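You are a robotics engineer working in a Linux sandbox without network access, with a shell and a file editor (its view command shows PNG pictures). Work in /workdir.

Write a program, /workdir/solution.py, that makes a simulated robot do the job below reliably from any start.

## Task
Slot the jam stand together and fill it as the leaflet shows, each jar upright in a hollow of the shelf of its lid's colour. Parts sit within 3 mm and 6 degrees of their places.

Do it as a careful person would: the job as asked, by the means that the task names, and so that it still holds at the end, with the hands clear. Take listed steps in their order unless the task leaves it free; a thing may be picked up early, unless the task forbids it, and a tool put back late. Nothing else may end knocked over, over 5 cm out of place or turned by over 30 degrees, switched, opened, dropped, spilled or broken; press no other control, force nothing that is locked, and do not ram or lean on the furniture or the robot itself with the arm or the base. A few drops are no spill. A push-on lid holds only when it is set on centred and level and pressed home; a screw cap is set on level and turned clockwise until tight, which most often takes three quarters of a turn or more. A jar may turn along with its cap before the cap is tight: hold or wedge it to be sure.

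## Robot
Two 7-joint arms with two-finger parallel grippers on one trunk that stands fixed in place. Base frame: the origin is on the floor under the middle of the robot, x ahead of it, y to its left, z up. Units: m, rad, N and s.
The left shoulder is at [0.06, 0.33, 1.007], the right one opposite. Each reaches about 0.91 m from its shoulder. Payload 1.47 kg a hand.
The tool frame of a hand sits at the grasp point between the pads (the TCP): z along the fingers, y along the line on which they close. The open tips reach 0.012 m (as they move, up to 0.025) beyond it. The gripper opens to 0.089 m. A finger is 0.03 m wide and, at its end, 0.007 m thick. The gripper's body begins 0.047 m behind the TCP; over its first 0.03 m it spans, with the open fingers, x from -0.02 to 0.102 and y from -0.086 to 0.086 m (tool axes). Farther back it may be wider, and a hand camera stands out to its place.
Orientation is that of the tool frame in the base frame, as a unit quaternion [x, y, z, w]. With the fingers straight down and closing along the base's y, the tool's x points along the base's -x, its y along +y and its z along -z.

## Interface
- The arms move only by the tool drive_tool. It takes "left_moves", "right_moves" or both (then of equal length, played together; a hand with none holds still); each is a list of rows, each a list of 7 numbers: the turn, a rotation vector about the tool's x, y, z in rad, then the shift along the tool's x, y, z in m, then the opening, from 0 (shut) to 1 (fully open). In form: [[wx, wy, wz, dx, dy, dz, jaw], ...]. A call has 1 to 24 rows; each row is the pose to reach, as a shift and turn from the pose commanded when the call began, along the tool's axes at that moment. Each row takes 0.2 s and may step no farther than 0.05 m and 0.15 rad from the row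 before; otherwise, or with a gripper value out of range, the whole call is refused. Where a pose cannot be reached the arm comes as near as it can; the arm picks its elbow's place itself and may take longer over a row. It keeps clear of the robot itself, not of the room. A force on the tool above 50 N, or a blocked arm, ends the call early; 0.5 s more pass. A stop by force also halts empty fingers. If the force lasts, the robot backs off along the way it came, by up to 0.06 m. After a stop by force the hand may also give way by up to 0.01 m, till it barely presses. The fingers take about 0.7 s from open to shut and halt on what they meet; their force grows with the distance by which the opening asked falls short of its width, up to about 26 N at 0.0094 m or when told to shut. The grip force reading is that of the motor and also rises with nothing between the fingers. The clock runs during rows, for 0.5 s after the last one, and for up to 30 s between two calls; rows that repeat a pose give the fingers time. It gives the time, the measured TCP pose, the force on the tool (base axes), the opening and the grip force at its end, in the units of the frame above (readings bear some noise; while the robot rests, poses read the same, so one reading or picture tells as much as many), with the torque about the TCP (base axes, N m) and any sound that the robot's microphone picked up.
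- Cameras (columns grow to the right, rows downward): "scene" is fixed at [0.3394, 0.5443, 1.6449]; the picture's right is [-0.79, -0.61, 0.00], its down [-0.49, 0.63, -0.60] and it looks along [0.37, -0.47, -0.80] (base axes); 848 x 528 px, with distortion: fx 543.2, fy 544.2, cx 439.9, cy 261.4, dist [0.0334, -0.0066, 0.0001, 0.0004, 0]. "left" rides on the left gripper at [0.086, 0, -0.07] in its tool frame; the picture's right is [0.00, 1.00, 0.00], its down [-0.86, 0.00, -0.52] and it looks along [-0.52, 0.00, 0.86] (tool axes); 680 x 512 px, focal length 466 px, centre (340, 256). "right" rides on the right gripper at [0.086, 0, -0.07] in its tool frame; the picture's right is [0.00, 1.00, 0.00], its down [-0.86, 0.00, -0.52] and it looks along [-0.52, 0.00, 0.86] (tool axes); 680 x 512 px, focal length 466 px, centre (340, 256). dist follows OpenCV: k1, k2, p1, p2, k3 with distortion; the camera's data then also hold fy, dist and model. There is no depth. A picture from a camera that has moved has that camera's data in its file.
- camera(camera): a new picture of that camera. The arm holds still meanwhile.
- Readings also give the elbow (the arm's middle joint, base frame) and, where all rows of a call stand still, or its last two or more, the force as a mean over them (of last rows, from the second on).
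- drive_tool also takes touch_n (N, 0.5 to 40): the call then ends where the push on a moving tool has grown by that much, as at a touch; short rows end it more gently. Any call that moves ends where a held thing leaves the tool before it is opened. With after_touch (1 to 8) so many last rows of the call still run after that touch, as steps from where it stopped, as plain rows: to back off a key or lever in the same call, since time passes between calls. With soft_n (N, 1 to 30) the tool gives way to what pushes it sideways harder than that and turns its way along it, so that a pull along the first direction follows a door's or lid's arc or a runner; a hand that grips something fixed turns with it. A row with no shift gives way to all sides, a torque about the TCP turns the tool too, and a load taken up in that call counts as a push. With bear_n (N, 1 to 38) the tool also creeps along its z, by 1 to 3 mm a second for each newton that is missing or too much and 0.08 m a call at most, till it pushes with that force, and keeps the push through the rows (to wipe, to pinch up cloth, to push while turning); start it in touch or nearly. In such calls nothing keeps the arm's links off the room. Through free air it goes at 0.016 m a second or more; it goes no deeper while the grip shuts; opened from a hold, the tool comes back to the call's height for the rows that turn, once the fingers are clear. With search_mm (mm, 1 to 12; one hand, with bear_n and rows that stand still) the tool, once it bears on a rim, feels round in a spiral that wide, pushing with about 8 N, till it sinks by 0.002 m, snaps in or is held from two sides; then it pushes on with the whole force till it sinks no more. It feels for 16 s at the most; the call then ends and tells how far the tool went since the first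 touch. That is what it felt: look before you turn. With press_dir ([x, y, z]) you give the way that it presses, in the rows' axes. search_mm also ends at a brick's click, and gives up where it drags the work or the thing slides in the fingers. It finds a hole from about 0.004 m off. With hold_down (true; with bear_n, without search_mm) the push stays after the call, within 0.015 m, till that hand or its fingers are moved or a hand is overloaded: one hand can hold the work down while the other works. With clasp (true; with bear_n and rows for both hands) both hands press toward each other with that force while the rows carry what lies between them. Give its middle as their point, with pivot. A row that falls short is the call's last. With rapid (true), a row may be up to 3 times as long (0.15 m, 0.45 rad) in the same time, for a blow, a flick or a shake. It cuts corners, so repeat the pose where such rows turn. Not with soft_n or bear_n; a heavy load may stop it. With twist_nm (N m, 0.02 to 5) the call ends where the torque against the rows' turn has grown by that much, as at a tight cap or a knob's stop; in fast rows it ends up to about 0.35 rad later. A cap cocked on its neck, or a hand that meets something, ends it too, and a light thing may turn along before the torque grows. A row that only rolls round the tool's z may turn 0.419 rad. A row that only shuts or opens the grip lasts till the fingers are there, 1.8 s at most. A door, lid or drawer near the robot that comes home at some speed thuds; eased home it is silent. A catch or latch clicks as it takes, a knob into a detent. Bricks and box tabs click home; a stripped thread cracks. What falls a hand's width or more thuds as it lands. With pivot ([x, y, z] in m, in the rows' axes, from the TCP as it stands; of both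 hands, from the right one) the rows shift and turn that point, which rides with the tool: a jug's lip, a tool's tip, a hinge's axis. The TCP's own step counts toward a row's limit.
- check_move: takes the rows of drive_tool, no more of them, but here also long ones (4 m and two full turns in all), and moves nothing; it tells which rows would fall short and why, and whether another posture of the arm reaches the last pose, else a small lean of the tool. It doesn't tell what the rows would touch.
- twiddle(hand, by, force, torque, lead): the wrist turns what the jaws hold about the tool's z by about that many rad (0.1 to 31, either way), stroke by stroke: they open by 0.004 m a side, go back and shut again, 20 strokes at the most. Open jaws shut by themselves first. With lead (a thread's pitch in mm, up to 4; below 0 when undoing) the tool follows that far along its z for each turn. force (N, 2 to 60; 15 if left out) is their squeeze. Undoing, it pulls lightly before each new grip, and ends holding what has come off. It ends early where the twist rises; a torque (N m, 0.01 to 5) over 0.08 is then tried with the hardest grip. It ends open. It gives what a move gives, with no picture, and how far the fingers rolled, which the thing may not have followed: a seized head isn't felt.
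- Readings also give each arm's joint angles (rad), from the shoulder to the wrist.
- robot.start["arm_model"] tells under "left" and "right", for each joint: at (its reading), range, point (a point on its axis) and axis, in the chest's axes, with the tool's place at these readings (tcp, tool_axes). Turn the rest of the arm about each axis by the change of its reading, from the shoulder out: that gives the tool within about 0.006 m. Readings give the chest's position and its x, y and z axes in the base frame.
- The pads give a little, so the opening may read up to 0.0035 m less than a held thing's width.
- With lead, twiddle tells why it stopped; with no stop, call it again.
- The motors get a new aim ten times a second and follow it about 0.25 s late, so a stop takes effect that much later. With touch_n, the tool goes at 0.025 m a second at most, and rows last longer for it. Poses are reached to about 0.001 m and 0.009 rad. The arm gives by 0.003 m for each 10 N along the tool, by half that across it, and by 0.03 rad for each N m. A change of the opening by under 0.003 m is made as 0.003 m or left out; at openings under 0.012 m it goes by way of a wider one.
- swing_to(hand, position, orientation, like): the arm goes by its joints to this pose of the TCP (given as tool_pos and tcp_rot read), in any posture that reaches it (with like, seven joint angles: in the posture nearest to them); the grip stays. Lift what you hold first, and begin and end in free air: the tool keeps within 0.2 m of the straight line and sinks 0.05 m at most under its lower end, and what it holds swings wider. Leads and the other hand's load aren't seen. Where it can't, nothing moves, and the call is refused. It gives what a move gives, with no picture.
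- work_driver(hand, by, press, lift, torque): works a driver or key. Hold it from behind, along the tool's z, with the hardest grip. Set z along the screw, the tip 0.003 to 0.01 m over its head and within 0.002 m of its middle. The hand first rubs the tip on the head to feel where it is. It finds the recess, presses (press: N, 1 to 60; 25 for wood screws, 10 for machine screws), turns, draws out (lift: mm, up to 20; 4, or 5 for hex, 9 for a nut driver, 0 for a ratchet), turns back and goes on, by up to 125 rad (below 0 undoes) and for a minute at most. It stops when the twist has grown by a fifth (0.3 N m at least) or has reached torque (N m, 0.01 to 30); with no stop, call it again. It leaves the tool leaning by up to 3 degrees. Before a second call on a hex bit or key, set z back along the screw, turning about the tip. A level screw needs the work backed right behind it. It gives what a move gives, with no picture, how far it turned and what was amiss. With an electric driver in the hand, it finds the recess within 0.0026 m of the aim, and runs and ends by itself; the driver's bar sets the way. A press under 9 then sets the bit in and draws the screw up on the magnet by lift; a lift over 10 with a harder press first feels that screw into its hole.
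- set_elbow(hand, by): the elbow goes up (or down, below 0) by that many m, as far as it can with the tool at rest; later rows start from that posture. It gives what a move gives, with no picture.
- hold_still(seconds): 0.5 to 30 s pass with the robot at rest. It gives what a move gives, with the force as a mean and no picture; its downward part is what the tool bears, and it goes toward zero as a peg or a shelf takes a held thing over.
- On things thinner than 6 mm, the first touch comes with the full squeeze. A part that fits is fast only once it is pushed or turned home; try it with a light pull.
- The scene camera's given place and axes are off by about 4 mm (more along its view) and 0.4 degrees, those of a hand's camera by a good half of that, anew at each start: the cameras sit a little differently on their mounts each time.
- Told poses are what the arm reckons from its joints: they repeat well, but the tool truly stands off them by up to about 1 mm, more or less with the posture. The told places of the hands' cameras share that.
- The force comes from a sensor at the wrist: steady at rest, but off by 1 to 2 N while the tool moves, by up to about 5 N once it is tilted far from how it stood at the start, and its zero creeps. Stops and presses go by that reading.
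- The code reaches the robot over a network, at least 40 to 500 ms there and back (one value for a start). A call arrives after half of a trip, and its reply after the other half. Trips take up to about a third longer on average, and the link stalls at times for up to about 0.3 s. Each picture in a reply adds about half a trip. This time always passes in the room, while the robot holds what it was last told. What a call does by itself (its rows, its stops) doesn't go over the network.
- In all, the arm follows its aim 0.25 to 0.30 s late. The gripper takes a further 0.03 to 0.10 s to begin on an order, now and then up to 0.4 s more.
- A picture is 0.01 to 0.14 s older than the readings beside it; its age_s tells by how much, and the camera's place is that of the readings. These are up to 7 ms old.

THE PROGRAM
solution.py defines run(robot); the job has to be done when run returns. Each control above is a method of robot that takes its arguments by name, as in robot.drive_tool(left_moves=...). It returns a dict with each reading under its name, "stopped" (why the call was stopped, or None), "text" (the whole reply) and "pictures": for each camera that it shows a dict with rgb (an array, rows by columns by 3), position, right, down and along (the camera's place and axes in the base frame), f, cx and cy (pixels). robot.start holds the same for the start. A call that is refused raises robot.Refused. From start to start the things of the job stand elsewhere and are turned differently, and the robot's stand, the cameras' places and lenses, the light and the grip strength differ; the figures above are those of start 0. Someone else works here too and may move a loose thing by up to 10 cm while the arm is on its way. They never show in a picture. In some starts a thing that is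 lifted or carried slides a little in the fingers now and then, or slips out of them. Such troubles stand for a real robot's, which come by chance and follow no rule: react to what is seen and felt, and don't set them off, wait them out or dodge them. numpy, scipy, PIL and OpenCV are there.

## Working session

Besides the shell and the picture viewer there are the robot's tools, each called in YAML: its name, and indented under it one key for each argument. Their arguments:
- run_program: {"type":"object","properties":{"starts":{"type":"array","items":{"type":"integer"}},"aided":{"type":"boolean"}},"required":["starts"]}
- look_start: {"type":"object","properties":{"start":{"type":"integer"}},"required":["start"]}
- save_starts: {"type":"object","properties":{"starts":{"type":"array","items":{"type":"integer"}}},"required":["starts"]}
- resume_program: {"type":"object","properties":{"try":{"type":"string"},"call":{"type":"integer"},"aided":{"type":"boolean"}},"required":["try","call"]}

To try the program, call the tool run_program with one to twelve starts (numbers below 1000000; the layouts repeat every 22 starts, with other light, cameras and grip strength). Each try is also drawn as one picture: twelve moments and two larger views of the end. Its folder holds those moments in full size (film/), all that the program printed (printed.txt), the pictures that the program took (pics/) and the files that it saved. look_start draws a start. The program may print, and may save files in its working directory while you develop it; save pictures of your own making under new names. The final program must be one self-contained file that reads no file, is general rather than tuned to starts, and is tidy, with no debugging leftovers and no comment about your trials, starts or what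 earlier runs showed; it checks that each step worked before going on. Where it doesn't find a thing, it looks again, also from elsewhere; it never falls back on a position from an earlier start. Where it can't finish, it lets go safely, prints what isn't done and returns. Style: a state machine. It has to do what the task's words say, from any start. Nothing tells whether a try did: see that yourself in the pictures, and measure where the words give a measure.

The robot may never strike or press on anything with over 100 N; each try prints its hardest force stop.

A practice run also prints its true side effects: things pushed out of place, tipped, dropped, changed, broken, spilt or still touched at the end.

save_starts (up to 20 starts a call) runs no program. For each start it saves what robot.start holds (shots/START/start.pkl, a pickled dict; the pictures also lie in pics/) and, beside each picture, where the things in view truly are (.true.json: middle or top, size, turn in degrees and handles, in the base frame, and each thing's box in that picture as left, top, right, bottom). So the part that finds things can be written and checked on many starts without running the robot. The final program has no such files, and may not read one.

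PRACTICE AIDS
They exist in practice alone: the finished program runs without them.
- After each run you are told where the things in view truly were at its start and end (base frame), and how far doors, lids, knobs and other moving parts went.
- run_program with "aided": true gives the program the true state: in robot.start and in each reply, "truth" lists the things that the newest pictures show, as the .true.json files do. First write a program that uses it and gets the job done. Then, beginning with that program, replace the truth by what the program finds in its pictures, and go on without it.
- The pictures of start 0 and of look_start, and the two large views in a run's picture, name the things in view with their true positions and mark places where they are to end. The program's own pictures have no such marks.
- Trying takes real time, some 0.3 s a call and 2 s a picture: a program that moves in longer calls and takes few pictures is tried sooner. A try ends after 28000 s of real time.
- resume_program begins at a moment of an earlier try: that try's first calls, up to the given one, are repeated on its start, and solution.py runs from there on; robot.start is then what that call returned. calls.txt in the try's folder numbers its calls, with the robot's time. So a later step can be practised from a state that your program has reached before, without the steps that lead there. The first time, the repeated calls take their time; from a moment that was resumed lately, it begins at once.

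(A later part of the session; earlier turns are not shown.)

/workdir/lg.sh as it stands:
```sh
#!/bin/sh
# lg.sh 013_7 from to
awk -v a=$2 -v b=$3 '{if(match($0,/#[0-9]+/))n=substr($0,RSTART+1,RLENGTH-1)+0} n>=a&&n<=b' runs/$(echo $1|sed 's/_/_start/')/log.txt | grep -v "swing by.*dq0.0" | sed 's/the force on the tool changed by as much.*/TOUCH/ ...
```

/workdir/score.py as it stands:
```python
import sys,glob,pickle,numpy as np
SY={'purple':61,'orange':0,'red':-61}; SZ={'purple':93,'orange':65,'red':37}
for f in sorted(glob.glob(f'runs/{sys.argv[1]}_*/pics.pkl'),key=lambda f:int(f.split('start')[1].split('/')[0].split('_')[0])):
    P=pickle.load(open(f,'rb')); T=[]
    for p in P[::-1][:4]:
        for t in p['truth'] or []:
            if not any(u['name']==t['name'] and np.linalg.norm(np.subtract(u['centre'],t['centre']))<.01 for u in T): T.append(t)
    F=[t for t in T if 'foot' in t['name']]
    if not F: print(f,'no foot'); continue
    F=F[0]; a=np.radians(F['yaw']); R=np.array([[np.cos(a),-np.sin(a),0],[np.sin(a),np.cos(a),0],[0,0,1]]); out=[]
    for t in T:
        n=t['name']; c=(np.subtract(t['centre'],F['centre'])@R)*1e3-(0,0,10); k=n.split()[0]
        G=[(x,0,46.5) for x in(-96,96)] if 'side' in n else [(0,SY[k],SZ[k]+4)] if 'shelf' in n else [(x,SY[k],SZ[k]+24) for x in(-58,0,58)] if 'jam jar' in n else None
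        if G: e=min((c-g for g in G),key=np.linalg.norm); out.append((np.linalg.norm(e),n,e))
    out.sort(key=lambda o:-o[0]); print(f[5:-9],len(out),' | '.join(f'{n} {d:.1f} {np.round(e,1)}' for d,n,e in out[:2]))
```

run_program:
  starts: [30,23,31,44,46,47,49,51,35,37,38,42]
  aided: true

```text
start 30: the program ran to its end; ended at 795 s after 448 calls; force stops 0; side effects: none; picture: runs/027_start30/film.png
truly, at the start (base frame, m): slate foot middle [0.647, -0.046, 0.76], turned 18.0 degrees; stepped side middle [0.614, 0.173, 0.815], turned -86.0 degrees; stepped side middle [0.617, 0.128, 0.815], turned -86.0 degrees; red jar shelf middle [0.602, 0.341, 0.768], turned 4.0 degrees; red jam jar middle [0.594, -0.24, 0.776], turned -82.0 degrees; red jam jar middle [0.664, -0.347, 0.776], turned -122.0 degrees; red jam jar middle [0.709, -0.282, 0.776], turned -162.0 degrees; orange jar shelf middle [0.596, 0.429, 0.768], turned 4.0 degrees; orange jam jar middle [0.602, -0.297, 0.776], turned -42.0 degrees; orange jam jar middle [0.647, -0.232, 0.776], turned -82.0 degrees; orange jam jar middle [0.717, -0.339, 0.776], turned -122.0 degrees; purple jar shelf middle [0.608, 0.253, 0.768], turned 4.0 degrees; purple jam jar middle [0.61, -0.355, 0.776], turned -2.0 degrees; purple jam jar middle [0.655, -0.29, 0.776], turned -42.0 degrees; purple jam jar middle [0.701, -0.225, 0.776], turned -82.0 degrees; rimmed jar board middle [0.655, -0.29, 0.756], turned -82.0 degrees
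truly, at the end (base frame, m): slate foot middle [0.647, -0.046, 0.76], turned 18.0 degrees; stepped side middle [0.738, -0.017, 0.817], turned 17.0 degrees; stepped side middle [0.555, -0.075, 0.817], turned 18.0 degrees; red jar shelf middle [0.665, -0.104, 0.811], turned 18.0 degrees; red jam jar middle [0.611, -0.122, 0.831], turned -125.0 degrees; red jam jar middle [0.666, -0.105, 0.831], turned -164.0 degrees; red jam jar middle [0.721, -0.087, 0.831], turned -68.0 degrees; orange jar shelf middle [0.647, -0.046, 0.839], turned 18.0 degrees; orange jam jar middle [0.648, -0.046, 0.859], turned 156.0 degrees; orange jam jar middle [0.702, -0.029, 0.859], turned -5.0 degrees; orange jam jar middle [0.592, -0.064, 0.859], turned 150.0 degrees; purple jar shelf middle [0.628, 0.012, 0.867], turned 17.0 degrees; purple jam jar middle [0.684, 0.029, 0.887], turned -14.0 degrees; purple jam jar middle [0.574, -0.005, 0.887], turned -54.0 degrees; purple jam jar middle [0.629, 0.012, 0.887], turned -110.0 degrees
#447 The stand is built and filled.
#448 t 794.4 MB 461

start 23: the program ran to its end; ended at 894 s after 490 calls; force stops 0; side effects: none; picture: runs/027_start23/film.png
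truly, at the start (base frame, m): slate foot middle [0.494, -0.031, 0.76], turned -173.0 degrees; stepped side middle [0.42, 0.192, 0.815], turned -79.0 degrees; stepped side middle [0.428, 0.148, 0.815], turned -79.0 degrees; red jar shelf middle [0.389, 0.358, 0.768], turned 11.0 degrees; red jam jar middle [0.461, -0.227, 0.776], turned -72.0 degrees; red jam jar middle [0.549, -0.321, 0.776], turned -112.0 degrees; red jam jar middle [0.582, -0.249, 0.776], turned -152.0 degrees; orange jar shelf middle [0.373, 0.444, 0.768], turned 11.0 degrees; orange jam jar middle [0.479, -0.282, 0.776], turned -32.0 degrees; orange jam jar middle [0.512, -0.21, 0.776], turned -72.0 degrees; orange jam jar middle [0.6, -0.304, 0.776], turned -112.0 degrees; purple jar shelf middle [0.405, 0.271, 0.768], turned 11.0 degrees; purple jam jar middle [0.497, -0.338, 0.776], turned 8.0 degrees; purple jam jar middle [0.53, -0.266, 0.776], turned -32.0 degrees; purple jam jar middle [0.563, -0.193, 0.776], turned -72.0 degrees; rimmed jar board middle [0.53, -0.266, 0.756], turned -72.0 degrees
truly, at the end (base frame, m): slate foot middle [0.494, -0.031, 0.76], turned -173.0 degrees; stepped side middle [0.59, -0.02, 0.817], turned -173.0 degrees; stepped side middle [0.399, -0.042, 0.816], turned -173.0 degrees; red jar shelf middle [0.487, 0.03, 0.811], turned -173.0 degrees; red jam jar middle [0.545, 0.037, 0.831], turned 55.0 degrees; red jam jar middle [0.487, 0.03, 0.831], turned 14.0 degrees; red jam jar middle [0.43, 0.023, 0.831], turned -130.0 degrees; orange jar shelf middle [0.495, -0.031, 0.839], turned 7.0 degrees; orange jam jar middle [0.553, -0.024, 0.859], turned -55.0 degrees; orange jam jar middle [0.494, -0.031, 0.859], turned 85.0 degrees; orange jam jar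 middle [0.437, -0.038, 0.859], turned -75.0 degrees; purple jar shelf middle [0.502, -0.091, 0.867], turned -173.0 degrees; purple jam jar middle [0.502, -0.091, 0.887], turned -135.0 degrees; purple jam jar middle [0.445, -0.097, 0.887], turned -70.0 degrees; purple jam jar middle [0.56, -0.084, 0.887], turned 70.0 degrees
#171 press [('1.6', 'purple shelf', -1)]
#338 APPROACH: the orange jar is not where it was
#489 The stand is built and filled.
#490 t 893.7 MB 462

start 31: the program ran to its end; ended at 891 s after 474 calls; force stops 0; side effects: none; picture: runs/027_start31/film.png
truly, at the start (base frame, m): slate foot middle [0.726, -0.036, 0.76], turned -95.0 degrees; stepped side middle [0.725, 0.186, 0.815], turned -86.0 degrees; stepped side middle [0.728, 0.141, 0.815], turned -86.0 degrees; red jar shelf middle [0.713, 0.353, 0.768], turned 4.0 degrees; red jam jar middle [0.613, -0.231, 0.776], turned -83.0 degrees; red jam jar middle [0.681, -0.339, 0.776], turned -123.0 degrees; red jam jar middle [0.728, -0.275, 0.776], turned -163.0 degrees; orange jar shelf middle [0.707, 0.441, 0.768], turned 4.0 degrees; orange jam jar middle [0.621, -0.289, 0.776], turned -43.0 degrees; orange jam jar middle [0.667, -0.224, 0.776], turned -83.0 degrees; orange jam jar middle [0.735, -0.333, 0.776], turned -123.0 degrees; purple jar shelf middle [0.719, 0.266, 0.768], turned 4.0 degrees; purple jam jar middle [0.628, -0.346, 0.776], turned -3.0 degrees; purple jam jar middle [0.674, -0.282, 0.776], turned -43.0 degrees; purple jam jar middle [0.721, -0.218, 0.776], turned -83.0 degrees; rimmed jar board middle [0.674, -0.282, 0.756], turned -83.0 degrees
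truly, at the end (base frame, m): slate foot middle [0.726, -0.036, 0.76], turned -95.0 degrees; stepped side middle [0.734, 0.059, 0.816], turned -94.0 degrees; stepped side middle [0.719, -0.132, 0.817], turned -95.0 degrees; red jar shelf middle [0.666, -0.032, 0.812], turned 85.0 degrees; red jam jar middle [0.665, -0.032, 0.832], turned -73.0 degrees; red jam jar middle [0.661, -0.089, 0.832], turned -97.0 degrees; red jam jar middle [0.669, 0.026, 0.832], turned -156.0 degrees; orange jar shelf middle [0.727, -0.036, 0.839], turned -94.0 degrees; orange jam jar middle [0.727, -0.036, 0.859], turned 103.0 degrees; orange jam jar middle [0.732, 0.022, 0.859], turned -87.0 degrees; orange jam jar middle [0.723, -0.094, 0.859], turned 157.0 degrees; purple jar shelf middle [0.787, -0.041, 0.867], turned 85.0 degrees; purple jam jar middle [0.792, 0.016, 0.887], turned -21.0 degrees; purple jam jar middle [0.788, -0.041, 0.887], turned -3.0 degrees; purple jam jar middle [0.782, -0.099, 0.887], turned -103.0 degrees
#140 SEAT: the part left the fingers
#162 press [('7.0', 'orange shelf', -3), ('7.5', 'orange shelf', -3)]
#172 PRESS: the arm fell short
#228 press [('2.7', 'orange shelf', -3)]
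#473 The stand is built and filled.
#474 t 890.2 MB 463

start 44: the program ran to its end; ended at 895 s after 523 calls; force stops 0; side effects: none; picture: runs/027_start44/film.png
truly, at the start (base frame, m): slate foot middle [0.741, -0.071, 0.76], turned -13.0 degrees; stepped side middle [0.715, 0.163, 0.815], turned -99.0 degrees; stepped side middle [0.709, 0.119, 0.815], turned -99.0 degrees; red jar shelf middle [0.741, 0.329, 0.768], turned -9.0 degrees; red jam jar middle [0.632, -0.265, 0.776], turned -94.0 degrees; red jam jar middle [0.678, -0.384, 0.776], turned -134.0 degrees; red jam jar middle [0.736, -0.33, 0.776], turned -174.0 degrees; orange jar shelf middle [0.754, 0.416, 0.768], turned -9.0 degrees; orange jam jar middle [0.628, -0.323, 0.776], turned -54.0 degrees; orange jam jar middle [0.686, -0.268, 0.776], turned -94.0 degrees; orange jam jar middle [0.732, -0.388, 0.776], turned -134.0 degrees; purple jar shelf middle [0.727, 0.242, 0.768], turned -9.0 degrees; purple jam jar middle [0.625, -0.381, 0.776], turned -14.0 degrees; purple jam jar middle [0.682, -0.326, 0.776], turned -54.0 degrees; purple jam jar middle [0.746, -0.265, 0.776], turned -77.0 degrees; ribbed parts board middle [0.733, 0.28, 0.759], turned -99.0 degrees
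truly, at the end (base frame, m): slate foot middle [0.741, -0.071, 0.76], turned -13.0 degrees; stepped side middle [0.834, -0.093, 0.816], turned -13.0 degrees; stepped side middle [0.648, -0.05, 0.817], turned -13.0 degrees; red jar shelf middle [0.727, -0.131, 0.811], turned -13.0 degrees; red jam jar middle [0.671, -0.118, 0.831], turned -169.0 degrees; red jam jar middle [0.728, -0.131, 0.831], turned -83.0 degrees; red jam jar middle [0.783, -0.144, 0.831], turned -110.0 degrees; orange jar shelf middle [0.741, -0.072, 0.839], turned -13.0 degrees; orange jam jar middle [0.798, -0.084, 0.859], turned -111.0 degrees; orange jam jar middle [0.742, -0.072, 0.859], turned -62.0 degrees; orange jam jar middle [0.685, -0.059, 0.859], turned -116.0 degrees; purple jar shelf middle [0.756, -0.012, 0.867], turned -13.0 degrees; purple jam jar middle [0.756, -0.012, 0.887], turned -27.0 degrees; purple jam jar middle [0.7, 0.001, 0.887], turned -172.0 degrees; purple jam jar middle [0.811, -0.026, 0.887], turned -46.0 degrees
#170 press [('1.8', 'orange shelf', -3)]
#186 press [('2.0', 'purple shelf', -1)]
#210 press [('1.5', 'purple shelf', -1)]
#453 APPROACH: the red jar is not where it was
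#522 The stand is built and filled.
#523 t 894.6 MB 463

start 46: the program ran to its end; ended at 913 s after 475 calls; force stops 0; side effects: none; picture: runs/027_start46/film.png
truly, at the start (base frame, m): slate foot middle [0.404, -0.063, 0.76], turned -81.0 degrees; stepped side middle [0.342, 0.152, 0.815], turned -92.0 degrees; stepped side middle [0.34, 0.107, 0.815], turned -92.0 degrees; red jar shelf middle [0.347, 0.32, 0.768], turned -2.0 degrees; red jam jar middle [0.287, -0.256, 0.776], turned -89.0 degrees; red jam jar middle [0.343, -0.371, 0.776], turned -129.0 degrees; red jam jar middle [0.396, -0.312, 0.776], turned -169.0 degrees; orange jar shelf middle [0.349, 0.408, 0.768], turned -2.0 degrees; orange jam jar middle [0.288, -0.314, 0.776], turned -49.0 degrees; orange jam jar middle [0.341, -0.255, 0.776], turned -89.0 degrees; orange jam jar middle [0.397, -0.37, 0.776], turned -129.0 degrees; purple jar shelf middle [0.344, 0.232, 0.768], turned -2.0 degrees; purple jam jar middle [0.289, -0.372, 0.776], turned -9.0 degrees; purple jam jar middle [0.342, -0.313, 0.776], turned -49.0 degrees; purple jam jar middle [0.395, -0.254, 0.776], turned -89.0 degrees; rimmed jar board middle [0.342, -0.313, 0.756], turned -89.0 degrees
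truly, at the end (base frame, m): slate foot middle [0.404, -0.063, 0.76], turned -81.0 degrees; stepped side middle [0.419, -0.158, 0.816], turned -82.0 degrees; stepped side middle [0.39, 0.032, 0.817], turned -81.0 degrees; red jar shelf middle [0.344, -0.072, 0.811], turned -82.0 degrees; red jam jar middle [0.344, -0.073, 0.831], turned 146.0 degrees; red jam jar middle [0.352, -0.13, 0.831], turned -17.0 degrees; red jam jar middle [0.335, -0.015, 0.832], turned 76.0 degrees; orange jar shelf middle [0.404, -0.063, 0.839], turned -81.0 degrees; orange jam jar middle [0.395, -0.006, 0.859], turned -144.0 degrees; orange jam jar middle [0.404, -0.063, 0.859], turned -95.0 degrees; orange jam jar middle [0.412, -0.121, 0.859], turned 165.0 degrees; purple jar shelf middle [0.465, -0.054, 0.867], turned 99.0 degrees; purple jam jar middle [0.474, -0.111, 0.887], turned -27.0 degrees; purple jam jar middle [0.456, 0.004, 0.887], turned -110.0 degrees
#181 CARRY: the part left the fingers
#474 The stand is built and filled.
#475 t 912.5 MB 461

start 47: the program ran to its end; ended at 979 s after 516 calls; force stops 0; side effects: none; picture: runs/027_start47/film.png
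truly, at the start (base frame, m): slate foot middle [0.621, -0.042, 0.76], turned -82.0 degrees; stepped side middle [0.562, 0.169, 0.815], turned -82.0 degrees; stepped side middle [0.568, 0.125, 0.815], turned -82.0 degrees; red jar shelf middle [0.539, 0.336, 0.768], turned 8.0 degrees; red jam jar middle [0.606, -0.229, 0.776], turned -90.0 degrees; red jam jar middle [0.661, -0.344, 0.776], turned -130.0 degrees; red jam jar middle [0.715, -0.286, 0.776], turned -170.0 degrees; orange jar shelf middle [0.527, 0.423, 0.768], turned 8.0 degrees; orange jam jar middle [0.607, -0.287, 0.776], turned -50.0 degrees; orange jam jar middle [0.66, -0.228, 0.776], turned -90.0 degrees; orange jam jar middle [0.721, -0.351, 0.776], turned 76.0 degrees; purple jar shelf middle [0.551, 0.249, 0.768], turned 8.0 degrees; purple jam jar middle [0.607, -0.345, 0.776], turned -10.0 degrees; purple jam jar middle [0.661, -0.286, 0.776], turned -50.0 degrees; purple jam jar middle [0.714, -0.228, 0.776], turned -90.0 degrees; rimmed jar board middle [0.661, -0.286, 0.756], turned -89.0 degrees
truly, at the end (base frame, m): slate foot middle [0.621, -0.042, 0.76], turned -82.0 degrees; stepped side middle [0.635, -0.137, 0.816], turned -82.0 degrees; stepped side middle [0.607, 0.053, 0.816], turned -81.0 degrees; red jar shelf middle [0.561, -0.051, 0.811], turned -82.0 degrees; orange jar shelf middle [0.621, -0.042, 0.839], turned -82.0 degrees; orange jam jar middle [0.629, -0.1, 0.859], turned 99.0 degrees; purple jar shelf middle [0.681, -0.033, 0.867], turned -81.0 degrees; purple jam jar middle [0.691, -0.09, 0.887], turned -46.0 degrees; purple jam jar middle [0.673, 0.024, 0.887], turned 4.0 degrees; purple jam jar middle [0.682, -0.033, 0.887], turned 9.0 degrees
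#141 SEAT: the part left the fingers
#163 press [('2.6', 'purple shelf', -3), ('3.0', 'purple shelf', -3)]
#468 APPROACH: the red jar is not where it was
#515 The stand is built and filled.
#516 t 978.3 MB 462

start 49: the program ran to its end; ended at 1138 s after 565 calls; force stops 0; side effects: none; picture: runs/027_start49/film.png
truly, at the start (base frame, m): slate foot middle [0.656, -0.126, 0.76], turned 166.0 degrees; stepped side middle [0.709, 0.089, 0.815], turned -94.0 degrees; stepped side middle [0.706, 0.044, 0.815], turned -94.0 degrees; red jar shelf middle [0.72, 0.257, 0.768], turned -4.0 degrees; red jam jar middle [0.596, -0.315, 0.776], turned -92.0 degrees; red jam jar middle [0.647, -0.433, 0.776], turned -132.0 degrees; red jam jar middle [0.702, -0.376, 0.776], turned -172.0 degrees; orange jar shelf middle [0.726, 0.344, 0.768], turned -4.0 degrees; orange jam jar middle [0.594, -0.373, 0.776], turned -52.0 degrees; orange jam jar middle [0.65, -0.317, 0.776], turned -92.0 degrees; orange jam jar middle [0.701, -0.434, 0.776], turned -132.0 degrees; purple jar shelf middle [0.714, 0.169, 0.768], turned -4.0 degrees; purple jam jar middle [0.593, -0.431, 0.776], turned -12.0 degrees; purple jam jar middle [0.648, -0.375, 0.776], turned -52.0 degrees; purple jam jar middle [0.704, -0.318, 0.776], turned -92.0 degrees; ribbed parts board middle [0.717, 0.207, 0.759], turned -94.0 degrees
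truly, at the end (base frame, m): slate foot middle [0.656, -0.126, 0.76], turned 166.0 degrees; stepped side middle [0.564, -0.103, 0.817], turned 166.0 degrees; stepped side middle [0.75, -0.15, 0.816], turned 166.0 degrees; red jar shelf middle [0.672, -0.067, 0.812], turned -14.0 degrees; red jam jar middle [0.728, -0.081, 0.832], turned -89.0 degrees; red jam jar middle [0.672, -0.067, 0.832], turned -12.0 degrees; red jam jar middle [0.616, -0.053, 0.832], turned -96.0 degrees; orange jar shelf middle [0.657, -0.126, 0.84], turned -14.0 degrees; orange jam jar middle [0.658, -0.126, 0.86], turned 144.0 degrees; orange jam jar middle [0.714, -0.14, 0.86], turned 14.0 degrees; orange jam jar middle [0.601, -0.111, 0.86], turned -116.0 degrees; purple jar shelf middle [0.642, -0.186, 0.867], turned -14.0 degrees; purple jam jar middle [0.585, -0.172, 0.887], turned -42.0 degrees; purple jam jar middle [0.699, -0.201, 0.887], turned -66.0 degrees; purple jam jar middle [0.642, -0.185, 0.887], turned -103.0 degrees
#32 missing [('jar', 'purple')]
#110 press [('2.0', 'side', -3), ('2.2', 'side', -3), ('1.6', 'side', 1)]
#252 press [('3.0', 'purple shelf', -1)]
#277 press [('2.1', 'purple shelf', -1)]
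#358 press [('2.5', 'purple shelf', -1)]
#488 CARRY: the red jar is not seen in the fingers
#564 The stand is built and filled.
#565 t 1136.9 MB 461

start 51: the program ran to its end; ended at 841 s after 480 calls; force stops 0; side effects: none; picture: runs/027_start51/film.png
truly, at the start (base frame, m): slate foot middle [0.609, 0.018, 0.76], turned -78.0 degrees; stepped side middle [0.563, 0.256, 0.815], turned -88.0 degrees; stepped side middle [0.565, 0.211, 0.815], turned -88.0 degrees; red jar shelf middle [0.556, 0.423, 0.768], turned 2.0 degrees; red jam jar middle [0.572, -0.167, 0.776], turned -77.0 degrees; red jam jar middle [0.652, -0.267, 0.776], turned -117.0 degrees; red jam jar middle [0.691, -0.198, 0.776], turned -157.0 degrees; orange jar shelf middle [0.553, 0.511, 0.768], turned 2.0 degrees; orange jam jar middle [0.586, -0.223, 0.776], turned -37.0 degrees; orange jam jar middle [0.625, -0.155, 0.776], turned -77.0 degrees; orange jam jar middle [0.704, -0.255, 0.776], turned -117.0 degrees; purple jar shelf middle [0.56, 0.336, 0.768], turned 2.0 degrees; purple jam jar middle [0.599, -0.28, 0.776], turned 3.0 degrees; purple jam jar middle [0.638, -0.211, 0.776], turned -37.0 degrees; purple jam jar middle [0.678, -0.142, 0.776], turned -77.0 degrees; copper hopper middle [0.301, -0.792, 0.773], turned 148.0 degrees
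truly, at the end (base frame, m): slate foot middle [0.609, 0.018, 0.76], turned -78.0 degrees; stepped side middle [0.59, 0.112, 0.816], turned -78.0 degrees; stepped side middle [0.629, -0.076, 0.816], turned -78.0 degrees; red jar shelf middle [0.55, 0.006, 0.811], turned -78.0 degrees; red jam jar middle [0.549, 0.006, 0.831], turned -170.0 degrees; red jam jar middle [0.538, 0.063, 0.831], turned -134.0 degrees; red jam jar middle [0.562, -0.051, 0.831], turned -160.0 degrees; orange jar shelf middle [0.61, 0.018, 0.839], turned 102.0 degrees; orange jam jar middle [0.622, -0.039, 0.859], turned 20.0 degrees; orange jam jar middle [0.611, 0.018, 0.859], turned -95.0 degrees; orange jam jar middle [0.598, 0.075, 0.859], turned -150.0 degrees; purple jar shelf middle [0.669, 0.031, 0.867], turned -78.0 degrees; purple jam jar middle [0.657, 0.088, 0.887], turned 0.0 degrees; purple jam jar middle [0.682, -0.026, 0.887], turned -10.0 degrees; purple jam jar middle [0.67, 0.031, 0.887], turned -169.0 degrees; copper hopper middle [0.301, -0.792, 0.773], turned 148.0 degrees
#157 press [('2.5', 'purple shelf', -1), ('1.7', 'orange shelf', -3)]
#173 press [('1.6', 'orange shelf', -3)]
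#479 The stand is built and filled.
#480 t 841.2 MB 462

start 35: the program ran to its end; ended at 878 s after 528 calls; force stops 0; side effects: none; picture: runs/027_start35/film.png
truly, at the start (base frame, m): slate foot middle [0.634, 0.011, 0.76], turned -77.0 degrees; stepped side middle [0.603, 0.249, 0.815], turned -75.0 degrees; stepped side middle [0.615, 0.206, 0.815], turned -75.0 degrees; red jar shelf middle [0.559, 0.411, 0.768], turned 15.0 degrees; red jam jar middle [0.619, -0.171, 0.776], turned -77.0 degrees; red jam jar middle [0.698, -0.272, 0.776], turned -117.0 degrees; red jam jar middle [0.737, -0.203, 0.776], turned -157.0 degrees; orange jar shelf middle [0.535, 0.496, 0.768], turned 15.0 degrees; orange jam jar middle [0.632, -0.228, 0.776], turned -37.0 degrees; orange jam jar middle [0.672, -0.159, 0.776], turned -77.0 degrees; orange jam jar middle [0.751, -0.259, 0.776], turned -117.0 degrees; purple jar shelf middle [0.582, 0.326, 0.768], turned 15.0 degrees; purple jam jar middle [0.646, -0.284, 0.776], turned 3.0 degrees; purple jam jar middle [0.685, -0.215, 0.776], turned -37.0 degrees; purple jam jar middle [0.724, -0.146, 0.776], turned -77.0 degrees; rimmed jar board middle [0.685, -0.215, 0.756], turned -77.0 degrees
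truly, at the end (base frame, m): slate foot middle [0.634, 0.011, 0.76], turned -77.0 degrees; stepped side middle [0.656, -0.082, 0.816], turned -77.0 degrees; stepped side middle [0.612, 0.104, 0.817], turned -77.0 degrees; red jar shelf middle [0.575, -0.003, 0.811], turned -77.0 degrees; red jam jar middle [0.561, 0.053, 0.831], turned 57.0 degrees; red jam jar middle [0.574, -0.003, 0.831], turned 32.0 degrees; red jam jar middle [0.588, -0.059, 0.831], turned -144.0 degrees; orange jar shelf middle [0.634, 0.011, 0.839], turned -77.0 degrees; orange jam jar middle [0.648, -0.046, 0.859], turned -158.0 degrees; orange jam jar middle [0.635, 0.011, 0.859], turned -138.0 degrees; orange jam jar middle [0.621, 0.068, 0.859], turned -118.0 degrees; purple jar shelf middle [0.694, 0.025, 0.867], turned -77.0 degrees; purple jam jar middle [0.694, 0.024, 0.887], turned -13.0 degrees; purple jam jar middle [0.68, 0.081, 0.887], turned -8.0 degrees; purple jam jar middle [0.708, -0.032, 0.887], turned -78.0 degrees
#150 press [('3.4', 'purple shelf', -1)]
#167 press [('2.3', 'purple shelf', -1)]
#185 press [('1.7', 'purple shelf', -3)]
#203 press [('3.6', 'purple shelf', -1), ('1.6', 'orange shelf', -3)]
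#218 press [('1.9', 'orange shelf', -3)]
#274 press [('1.9', 'purple shelf', -1)]
#527 The stand is built and filled.
#528 t 878.2 MB 462

start 37: the program ran to its end; ended at 910 s after 462 calls; force stops 0; side effects: none; picture: runs/027_start37/film.png
truly, at the start (base frame, m): slate foot middle [0.605, -0.444, 0.76], turned -120.0 degrees; stepped side middle [0.7, -0.241, 0.815], turned -131.0 degrees; stepped side middle [0.671, -0.275, 0.815], turned -131.0 degrees; red jar shelf middle [0.809, -0.113, 0.768], turned -41.0 degrees; red jam jar middle [0.402, -0.54, 0.776], turned -121.0 degrees; red jam jar middle [0.389, -0.667, 0.776], turned -161.0 degrees; red jam jar middle [0.465, -0.645, 0.776], turned 159.0 degrees; orange jar shelf middle [0.866, -0.047, 0.768], turned -41.0 degrees; orange jam jar middle [0.372, -0.59, 0.776], turned -81.0 degrees; orange jam jar middle [0.448, -0.568, 0.776], turned -121.0 degrees; orange jam jar middle [0.435, -0.695, 0.776], turned -161.0 degrees; purple jar shelf middle [0.752, -0.18, 0.768], turned -41.0 degrees; purple jam jar middle [0.342, -0.639, 0.776], turned -41.0 degrees; purple jam jar middle [0.418, -0.618, 0.776], turned -81.0 degrees; purple jam jar middle [0.495, -0.596, 0.776], turned -121.0 degrees; rimmed jar board middle [0.418, -0.618, 0.756], turned -121.0 degrees
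truly, at the end (base frame, m): slate foot middle [0.605, -0.444, 0.76], turned -120.0 degrees; stepped side middle [0.652, -0.361, 0.817], turned -119.0 degrees; stepped side middle [0.558, -0.528, 0.816], turned -119.0 degrees; red jar shelf middle [0.552, -0.414, 0.811], turned -120.0 degrees; red jam jar middle [0.522, -0.464, 0.831], turned 149.0 degrees; red jam jar middle [0.551, -0.414, 0.831], turned 5.0 degrees; red jam jar middle [0.581, -0.364, 0.831], turned 54.0 degrees; orange jar shelf middle [0.605, -0.445, 0.839], turned -120.0 degrees; orange jam jar middle [0.634, -0.395, 0.859], turned 39.0 degrees; orange jam jar middle [0.605, -0.444, 0.859], turned 29.0 degrees; orange jam jar middle [0.577, -0.495, 0.859], turned -161.0 degrees; purple jar shelf middle [0.658, -0.475, 0.867], turned -119.0 degrees; purple jam jar middle [0.687, -0.424, 0.887], turned -55.0 degrees; purple jam jar middle [0.63, -0.526, 0.887], turned 145.0 degrees; purple jam jar middle [0.658, -0.474, 0.887], turned 0.0 degrees; rimmed jar board middle [0.418, -0.618, 0.756], turned -121.0 degrees
#32 missing [('jar', 'purple')]
#461 The stand is built and filled.
#462 t 909.8 MB 461

start 38: the program ran to its end; ended at 874 s after 478 calls; force stops 0; side effects: none; picture: runs/027_start38/film.png
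truly, at the start (base frame, m): slate foot middle [0.601, -0.061, 0.76], turned -84.0 degrees; stepped side middle [0.637, 0.159, 0.815], turned -85.0 degrees; stepped side middle [0.641, 0.114, 0.815], turned -85.0 degrees; red jar shelf middle [0.623, 0.326, 0.768], turned 5.0 degrees; red jam jar middle [0.567, -0.257, 0.776], turned -86.0 degrees; red jam jar middle [0.628, -0.369, 0.776], turned -126.0 degrees; red jam jar middle [0.678, -0.307, 0.776], turned -166.0 degrees; orange jar shelf middle [0.615, 0.414, 0.768], turned 5.0 degrees; orange jam jar middle [0.57, -0.315, 0.776], turned -46.0 degrees; orange jam jar middle [0.62, -0.253, 0.776], turned -86.0 degrees; orange jam jar middle [0.682, -0.365, 0.776], turned -126.0 degrees; purple jar shelf middle [0.63, 0.239, 0.768], turned 5.0 degrees; purple jam jar middle [0.574, -0.372, 0.776], turned -6.0 degrees; purple jam jar middle [0.624, -0.311, 0.776], turned -46.0 degrees; purple jam jar middle [0.674, -0.25, 0.776], turned -86.0 degrees; rimmed jar board middle [0.624, -0.311, 0.756], turned -86.0 degrees
truly, at the end (base frame, m): slate foot middle [0.601, -0.061, 0.76], turned -84.0 degrees; stepped side middle [0.591, 0.034, 0.817], turned -84.0 degrees; stepped side middle [0.61, -0.156, 0.816], turned -84.0 degrees; red jar shelf middle [0.54, -0.067, 0.811], turned -84.0 degrees; red jam jar middle [0.54, -0.067, 0.831], turned 57.0 degrees; red jam jar middle [0.545, -0.125, 0.831], turned 30.0 degrees; red jam jar middle [0.534, -0.009, 0.831], turned -148.0 degrees; orange jar shelf middle [0.601, -0.061, 0.84], turned -84.0 degrees; orange jam jar middle [0.607, -0.119, 0.859], turned -146.0 degrees; orange jam jar middle [0.6, -0.061, 0.86], turned 55.0 degrees; orange jam jar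 middle [0.595, -0.003, 0.86], turned 165.0 degrees; purple jar shelf middle [0.662, -0.055, 0.867], turned -84.0 degrees; purple jam jar middle [0.668, -0.113, 0.887], turned -30.0 degrees; purple jam jar middle [0.656, 0.003, 0.888], turned -26.0 degrees; purple jam jar middle [0.662, -0.055, 0.887], turned 111.0 degrees
#135 CARRY: the part left the fingers
#381 APPROACH: the red jar is not where it was
#477 The stand is built and filled.
#478 t 873.9 MB 460

start 42: the program ran to its end; ended at 810 s after 503 calls; force stops 0; side effects: none; picture: runs/027_start42/film.png
truly, at the start (base frame, m): slate foot middle [0.7, -0.216, 0.76], turned -89.0 degrees; stepped side middle [0.647, 0.01, 0.815], turned -100.0 degrees; stepped side middle [0.639, -0.034, 0.815], turned -100.0 degrees; red jar shelf middle [0.676, 0.176, 0.768], turned -10.0 degrees; red jam jar middle [0.597, -0.391, 0.776], turned -95.0 degrees; red jam jar middle [0.64, -0.511, 0.776], turned -135.0 degrees; red jam jar middle [0.699, -0.458, 0.776], turned -175.0 degrees; orange jar shelf middle [0.691, 0.262, 0.768], turned -10.0 degrees; orange jam jar middle [0.591, -0.449, 0.776], turned -55.0 degrees; orange jam jar middle [0.65, -0.396, 0.776], turned -95.0 degrees; orange jam jar middle [0.694, -0.516, 0.776], turned -135.0 degrees; purple jar shelf middle [0.661, 0.089, 0.768], turned -10.0 degrees; purple jam jar middle [0.586, -0.507, 0.776], turned -15.0 degrees; purple jam jar middle [0.645, -0.454, 0.776], turned -55.0 degrees; purple jam jar middle [0.704, -0.401, 0.776], turned -95.0 degrees; ribbed parts board middle [0.668, 0.126, 0.759], turned -100.0 degrees
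truly, at the end (base frame, m): slate foot middle [0.7, -0.216, 0.76], turned -89.0 degrees; stepped side middle [0.702, -0.312, 0.816], turned -89.0 degrees; stepped side middle [0.698, -0.121, 0.817], turned -89.0 degrees; red jar shelf middle [0.639, -0.218, 0.811], turned -88.0 degrees; red jam jar middle [0.637, -0.16, 0.831], turned 56.0 degrees; red jam jar middle [0.639, -0.219, 0.831], turned 33.0 degrees; red jam jar middle [0.641, -0.276, 0.831], turned -159.0 degrees; orange jar shelf middle [0.7, -0.217, 0.839], turned -89.0 degrees; orange jam jar middle [0.701, -0.217, 0.859], turned 51.0 degrees; orange jam jar middle [0.701, -0.274, 0.859], turned -79.0 degrees; orange jam jar middle [0.699, -0.159, 0.859], turned -59.0 degrees; purple jar shelf middle [0.761, -0.215, 0.867], turned 91.0 degrees; purple jam jar middle [0.761, -0.215, 0.887], turned 16.0 degrees; purple jam jar middle [0.763, -0.273, 0.887], turned 37.0 degrees; purple jam jar middle [0.76, -0.157, 0.887], turned -33.0 degrees
#191 press [('2.0', 'purple shelf', -1)]
#210 press [('3.5', 'purple shelf', 1)]
#502 The stand is built and filled.
#503 t 810.3 MB 461
```

```bash
cd /workdir && cp -r src old/src_027; python3 score.py 027; for a in "027_31 125 141" "027_46 170 184" "027_47 126 142" "027_38 124 138"; do echo "--- $a"; ./lg.sh $a | grep -E "==|#[0-9]+ t[0-9]+ [lr] n|!!|SOUND|fit shelf" | cut -c1-140 | tail -13; done
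```

```text
027_start23 14 purple jam jar 2.0 [-1.3 -1.5  0. ] | orange jam jar 1.4 [-1.4  0.2 -0. ]
027_start30 14 purple jam jar 1.4 [1.2 0.6 0. ] | purple jam jar 1.2 [ 0.4 -1.1  0. ]
027_start31 14 orange jam jar 2.1 [ 0.   2.1 -0. ] | red jam jar 2.0 [ 1.2 -1.2  1. ]
027_start35 14 purple jam jar 1.5 [0.5 1.4 0. ] | orange jam jar 1.1 [ 0.7  0.8 -0. ]
027_start37 14 purple jam jar 1.7 [0.5 1.7 0. ] | stepped side 1.4 [ 0.2  1.3 -0.5]
027_start38 14 orange jam jar 1.4 [-0.1 -1.   1. ] | red jam jar 1.4 [-0.2 -1.4 -0. ]
027_start42 14 red jam jar 1.9 [ 1.9 -0.  -0. ] | orange jam jar 1.4 [ 1.  1. -0.]
027_start44 14 purple jam jar 1.9 [ 1.9 -0.1  0. ] | orange jam jar 1.4 [ 1.2 -0.7 -0. ]
027_start46 14 orange jam jar 1.3 [ 0.5 -1.2 -0. ] | stepped side 1.1 [-0.   1.   0.5]
027_start47 14 purple jam jar 1.8 [-0.7  1.6  0. ] | orange jam jar 1.4 [-1.1 -0.9 -0. ]
027_start49 14 purple jam jar 2.3 [-1.9  1.4  0. ] | orange jam jar 2.2 [-1.9 -0.5  1. ]
027_start51 14 orange jam jar 2.0 [ 0.4  2.  -0. ] | purple jam jar 1.4 [-0.   1.4  0. ]
--- 027_31 125 141
  #128 t247 l n2 T3 at[705.9 417.7 795.9] err[0.3 0.2 2.2] F[-0.7 -0.2 -0.6] w20.5  TOUCH
  #129 t248 l n1  at[706.1 417.7 795.9] err[0.5 0.2 -0.8] F[-0.6 -0.1 -0.3] w20.5  
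  #130 t249 l n2  at[705.7 417.6 796.8] err[0.1 0.1 0.1] F[-0.6 -0.1 -0.9] w10.1  
     fit shelf n137 s0.96 d[-0.1 -0.3 19.9 -0.6 0.4 0.0]
  #132 t251 l n1  at[705.9 417.4 816.5] err[0.3 -0.1 -0.2] F[-0.5 -0.4 -1.9] w10.1  
  #134 t260 l n39  at[696.8 -31.9 927.1] err[0.1 -0.1 -0.4] F[-0.4 0.3 -0.6] w9.4  [0.1 1.0 0.6 0.9 -0.0 1.2 -1.2]
     fit shelf n141 s0.89 d[-38.9 31.3 0.7 -2.1 -0.5 -3.8]
  #137 t264 l n7  at[697.0 -32.0 896.9] err[0.5 0.5 0.6] F[-0.1 0.6 -0.5] w9.4  
  #138 t265 l n1 T3 at[696.7 -32.1 889.1] home[-4.8 0.8 18.0] F[-0.7 0.6 -0.7] w9.4  
     fit shelf n141 s0.97 d[-29.0 -7.1 -2.5 -0.1 0.2 -0.6]
  #140 t266 l n1  at[700.6 -33.5 888.4] home[0.2 -0.4 17.4] F[-0.4 0.0 0.2] w0.0  the held thing left the tool; the command 
!! SEAT: the part left the fingers
  #141 t268 l n2  at[700.6 -33.5 888.3] err[0.2 -0.4 1.1] F[-0.4 0.2 0.1] w0.0  
--- 027_46 170 184
     fit shelf n226 s0.97 d[-0.1 -0.3 1.0 -1.3 1.2 -0.3]
  #173 t338 r n9  at[345.2 299.8 813.9] err[0.3 0.0 -0.3] F[0.3 -0.9 0.2] w27.9  [1.0 1.0 0.2 1.0 -0.2 1.2 -1.9]
     fit shelf n189 s0.89 d[-0.1 -0.3 -0.5 0.1 0.1 -0.1]
  #175 t340 r n2 T3 at[345.0 300.1 791.8] err[-0.0 0.2 2.9] F[0.3 -0.7 1.2] w27.9  TOUCH
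  #176 t342 r n1  at[345.1 299.9 792.6] err[0.1 -0.0 -0.0] F[0.4 -1.0 0.6] w27.9  
  #177 t343 r n2  at[345.2 300.0 792.8] err[0.2 0.1 0.2] F[0.5 -0.6 0.6] w15.5  
     fit shelf n144 s0.90 d[-0.0 -0.1 -1.9 -0.8 0.3 0.1]
  #179 t345 r n1  at[345.0 299.7 812.9] err[-0.0 -0.2 0.3] F[0.1 -0.9 -0.5] w15.5  
  #181 t353 r n36  at[318.9 -76.6 904.6] err[0.4 -0.2 7.9] F[0.3 -0.9 0.4] w5.7  the held thing left the tool; the command [0.8 -0.3 0.0 2.5
!! CARRY: the part left the fingers
  #182 t355 r n2  at[318.7 -76.6 904.7] err[0.2 -0.2 0.2] F[0.2 -0.7 0.5] w5.7  
  #183 t356 r n3  at[318.9 -76.6 984.3] err[0.4 -0.2 -0.2] F[0.1 -0.8 0.3] w5.7  
  #184 t360 r n14  at[352.7 -185.5 990.1] err[1.3 -0.1 -0.4] F[-0.7 -0.8 0.2] w88.4  [0.5 -0.9 -0.3 2.9 0.6 0.8 -0.8]
--- 027_47 126 142
  #130 t226 l n2  at[547.3 248.0 790.4] err[-0.3 -0.4 0.4] F[0.4 -0.6 0.5] w57.9  
     fit shelf n143 s0.81 d[-0.0 -0.1 -0.5 -0.2 0.8 0.0]
  #132 t228 l n1  at[547.8 247.8 810.2] err[0.2 -0.6 0.2] F[0.5 -0.2 -0.7] w57.9  
  #134 t236 l n34  at[675.2 -29.9 949.6] err[-0.0 0.2 -0.0] F[0.0 -0.2 -0.3] w57.9  [0.4 0.7 0.1 1.1 0.3 1.1 -1.1]
     fit shelf n153 s0.42 d[6.3 10.0 -1.2 1.2 0.2 -3.1]
     fit shelf n167 s0.95 d[-0.1 71.6 2.5 0.1 -0.1 -6.6]
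  #137 t240 l n6  at[675.0 -29.3 921.8] err[-0.1 -0.0 0.4] F[-0.1 0.0 -0.4] w57.9  
  #138 t241 l n1 T3 at[675.2 -29.5 913.3] home[-4.8 -0.9 17.1] F[0.1 0.0 -0.4] w57.9  
     fit shelf n166 s0.95 d[1.4 0.9 -0.3 0.2 -0.1 -0.1]
  #140 t243 l n1  at[679.8 -28.0 912.5] home[-0.3 0.4 16.2] F[0.0 0.0 -0.7] w57.9  
  #141 t244 l n1 T3 at[681.9 -27.3 907.6] home[1.8 1.1 11.3] F[-0.1 0.0 0.0] w48.0  the held thing left the tool; the command 
!! SEAT: the part left the fingers
  #142 t245 l n2  at[682.2 -26.8 907.8] err[2.1 1.6 0.2] F[0.0 0.0 -0.1] w48.0  
--- 027_38 124 138
  #128 t225 l n9  at[613.9 433.9 814.6] err[0.1 -0.3 0.0] F[0.1 0.1 -0.3] w28.1  [-0.2 0.5 0.0 1.8 0.0 0.8 -0.1]
     fit shelf n202 s0.96 d[-0.1 -0.3 0.3 -0.1 -0.3 -0.1]
  #130 t227 l n2 T3 at[613.1 434.2 791.5] err[-0.7 -0.3 2.1] F[-0.1 0.2 0.3] w28.1  TOUCH
  #131 t228 l n1  at[614.5 434.8 792.8] err[0.7 0.3 0.2] F[0.2 0.1 0.1] w28.1  
  #132 t229 l n2  at[614.4 434.8 792.4] err[0.6 0.3 -0.2] F[0.2 0.1 -0.1] w15.6  
     fit shelf n147 s0.94 d[-0.0 -0.0 -3.6 -0.9 0.1 0.1]
  #134 t231 l n1  at[614.2 434.8 812.2] err[0.4 0.3 -0.4] F[0.1 0.0 -1.0] w15.6  
  #135 SOUND ['heard: thud']
  #135 t237 l n51  at[598.1 241.3 924.1] err[24.2 306.2 0.4] F[0.2 0.0 -0.2] w6.2  the held thing left the tool; the command [0.1 0.3 0.0 1.
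!! CARRY: the part left the fingers
  #136 t238 l n2  at[598.2 241.4 924.1] err[-0.2 0.0 0.4] F[0.2 0.1 -0.2] w6.2  
  #137 t239 l n3  at[598.6 241.2 1003.7] err[0.2 -0.2 -0.0] F[0.1 0.3 -0.6] w6.2  
  #138 t244 l n16  at[566.6 101.2 1003.0] err[-0.1 -0.3 0.2] F[-0.2 0.3 0.0] w88.5  [0.4 0.1 0.2 2.0 -0.8 1.0 0.8]
```

```bash
cd /workdir && cat > pr.sh <<'E'
#!/bin/sh
# presses of a run with the offsets before and after
awk '/^!! press/{on=1; print last; print} /  off si/{last=$0; if(after){print; after=0}} on&&/ T[0-9]+ |!! PRESS/{print} /^INSPECT|^RECOVER/{if(on)after=1; on=0}' runs/$(echo $1|sed 's/_/_start/')/log.txt | uniq | sed 's/the force on the tool changed by as much.*/TOUCH/; s/ ja\[.*//' | cut -c1-125
E
chmod +x pr.sh; for r in 027_42 027_35 027_31; do echo "--- $r"; ./pr.sh $r; done; ./lg.sh 027_31 163 174 | grep -v fit | cut -c1-160
```

```text
--- 027_42
  off si[-1.5 -0.2 -0.0] si[-2.7 -0.3 -0.0] sh[-2.0 -0.2 -0.1] sh[-1.4 -0.3 -0.3]
!! press [('2.0', 'purple shelf', -1)]
  #196 t321 r n1 T3 at[756.7 -93.1 894.7] err[-0.4 0.2 -0.2] F[-0.2 -0.6 0.2] w0.0  
  #197 t322 r n1 T10 at[757.1 -96.9 895.3] err[-0.1 1.5 0.4] F[0.7 1.4 0.7] w0.0  
  #198 t323 r n1 T10 at[756.7 -97.4 895.3] err[-0.5 2.3 0.4] F[1.3 2.7 1.1] w0.0  
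  #199 t325 r n1 T10 at[757.6 -99.3 895.7] err[0.3 1.2 0.8] F[0.3 -0.2 -0.1] w0.0  
  off si[3.2 -0.1 -0.0] si[3.9 -0.2 -0.1] sh[3.5 -0.1 0.2] sh[2.0 -0.1 -0.0]
!! press [('3.5', 'purple shelf', 1)]
  #215 t361 r n1 T3 at[763.1 -338.7 894.4] err[-0.1 0.1 -0.4] F[0.3 -0.6 -0.3] w0.0  
  #216 t362 r n1 T10 at[762.7 -332.5 895.0] err[-0.4 -0.0 0.2] F[0.3 -0.4 -0.5] w0.0  
  off si[1.1 -0.1 -0.0] si[1.6 -0.2 -0.0] sh[1.3 -0.1 -0.1] sh[0.8 -0.2 -0.1]
--- 027_35
  off si[4.5 -0.2 -0.1] si[3.3 -0.1 -0.1] sh[3.4 -0.2 -0.3] sh[2.5 -0.2 0.3]
!! press [('3.4', 'purple shelf', -1)]
  #157 t266 l n1 T3 at[678.7 85.4 895.4] err[-0.5 -0.3 0.1] F[-0.1 -0.3 0.0] w0.0  
  #158 t267 l n1 T10 at[677.5 92.2 896.0] err[-0.2 0.0 0.7] F[0.8 -1.5 0.2] w0.0  
  off si[3.4 -0.2 -0.1] si[1.8 -0.1 -0.0] sh[2.3 -0.0 0.3] sh[1.9 -0.3 -0.1]
!! press [('2.3', 'purple shelf', -1)]
  #174 t295 l n1 T3 at[678.6 87.2 895.9] err[-0.3 -0.1 0.3] F[-0.2 0.0 0.1] w0.0  
  #175 t296 l n1 T10 at[677.7 91.6 895.6] err[0.0 -0.9 0.1] F[0.3 -1.0 0.0] w0.0  
  #176 t297 l n1 T10 at[677.4 92.5 895.8] err[-0.1 -0.9 0.3] F[-0.2 -1.4 0.2] w0.0  
  off si[2.4 -0.2 -0.0] si[0.8 -0.2 -0.0] sh[1.4 0.2 0.8] sh[1.3 -0.2 -0.4]
!! press [('1.7', 'purple shelf', -3)]
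  #192 t326 l n1 T3 at[706.2 -31.1 905.5] err[0.2 0.8 0.1] F[0.4 -0.5 -0.4] w0.0  
  #193 t329 l n1 T22 at[706.8 -33.4 894.4] err[0.8 -0.9 23.7] F[-0.7 -0.4 2.1] w0.0  TOUCH
  off si[4.5 -0.2 -0.1] si[4.0 -0.0 -0.1] sh[3.6 0.3 0.0] sh[2.8 -0.0 1.1]
!! press [('3.6', 'purple shelf', -1), ('1.6', 'orange shelf', -3)]
  #208 t361 l n1 T3 at[679.2 85.4 896.0] err[0.2 -0.1 0.5] F[-0.6 -0.1 -0.4] w0.0  
  #209 t362 l n1 T10 at[677.3 91.6 896.2] err[-0.2 -0.4 0.7] F[-0.2 -1.4 0.6] w0.0  
  off si[4.4 -0.2 -0.1] si[3.6 -0.1 -0.1] sh[3.4 0.0 -0.1] sh[2.6 0.0 1.4]
!! press [('1.9', 'orange shelf', -3)]
  #227 t398 r n1 T3 at[647.3 -46.0 872.8] err[0.1 0.0 -0.3] F[-0.3 0.3 0.1] w0.0  
  #228 t401 r n1 T22 at[647.1 -44.7 862.6] err[-0.3 1.6 24.1] F[-0.9 0.2 0.2] w0.0  TOUCH
  off si[2.2 -0.2 -0.0] si[0.8 -0.1 -0.0] sh[1.2 -0.2 -0.2] sh[1.0 0.3 -0.4]
  off si[2.8 -0.2 -0.0] si[1.5 -0.0 -0.0] sh[1.9 -0.1 -0.5] sh[1.4 0.0 -0.5] sh[1.0 -0.2 0.5]
!! press [('1.9', 'purple shelf', -1)]
  #281 t492 l n1 T3 at[678.2 86.6 894.7] err[-0.1 -0.4 -0.6] F[-0.3 0.1 0.1] w0.0  
  #282 t493 l n1 T10 at[677.3 91.5 895.3] err[0.2 -0.6 0.0] F[0.2 -0.3 -0.3] w0.0  
  off si[2.0 -0.1 -0.0] si[0.7 -0.1 -0.0] sh[1.1 -0.2 -0.5] sh[0.9 0.0 -0.6] sh[0.7 -0.2 0.3]
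--- 027_31
  off si[1.3 -0.1 -0.0] si[0.8 -0.0 -0.0] sh[0.6 0.2 -0.1] sh[1.0 1.0 7.2]
!! press [('7.0', 'orange shelf', -3), ('7.5', 'orange shelf', -3)]
  #171 t360 l n1 T3 at[733.8 19.8 882.0] err[0.1 -0.9 -0.4] F[-0.6 -0.2 -0.2] w0.0  
  #172 t364 l n1 T22 at[732.3 20.5 865.1] err[2.1 -0.5 19.2] F[-6.5 3.7 19.6] w0.0  
!! PRESS: the arm fell short
  off si[1.3 -0.2 -0.0] si[0.9 -0.0 -0.0] sh[0.8 0.1 -0.2] sh[0.8 -0.3 -0.2]
  off si[1.4 -0.0 -0.0] si[0.6 -0.1 -0.0] sh[0.7 0.0 -0.2] sh[0.8 -0.1 1.7] sh[0.7 0.1 1.4]
!! press [('2.7', 'orange shelf', -3)]
  #233 t483 r n1 T3 at[720.1 -94.7 877.5] err[-0.1 0.2 -0.6] F[0.3 0.4 0.1] w0.0  
  #234 t486 r n1 T22 at[720.8 -95.0 865.9] err[0.6 0.5 22.9] F[-0.2 0.2 0.9] w0.0  TOUCH
  off si[1.4 -0.1 -0.0] si[0.4 -0.1 -0.0] sh[0.8 -0.0 -0.1] sh[0.7 0.3 -0.2] sh[0.7 0.0 1.3]
  #163 t343 r n2  at[654.7 67.1 1099.3] err[-0.3 0.5 -0.7] F[1.3 0.2 -0.8] w88.6  
  #164 t347 r swing by[-323.4 -647.3 50.4] dq1.7 off0.0 
  #165 t349 r n5  at[329.8 -580.1 1150.0] err[-0.2 -0.1 0.0] F[0.8 0.0 -0.1] w88.6  
  #166 t352 l swing by[353.2 -537.1 -50.6] dq1.3 off0.3 
  #167 t355 l n13  at[733.0 19.7 962.8] err[-0.2 -0.6 0.6] F[-0.8 0.1 -0.1] w0.0  [0.5 0.9 -0.1 0.8 -0.0 1.2 0.4]
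  #169 pic 42 left
  #170 t359 l n7  at[733.6 20.1 907.4] err[-0.1 -0.6 0.0] F[-0.2 0.0 0.2] w0.0  
  #171 t360 l n1 T3 at[733.8 19.8 882.0] err[0.1 -0.9 -0.4] F[-0.6 -0.2 -0.2] w0.0  
  #172 t364 l n1 T22 at[732.3 20.5 865.1] err[2.1 -0.5 19.2] F[-6.5 3.7 19.6] w0.0  
!! PRESS: the arm fell short
RECOVER #172 t364
  #173 t365 l n2  at[732.3 20.4 865.1] err[0.0 -0.1 0.0] F[-6.5 3.5 19.6] w0.0  
  #174 t366 l n3  at[731.1 20.9 925.8] err[-1.2 0.4 -19.3] F[-0.5 -0.1 -1.1] w0.0  
PLAN #174 t366
INSPECT #174 t366
```

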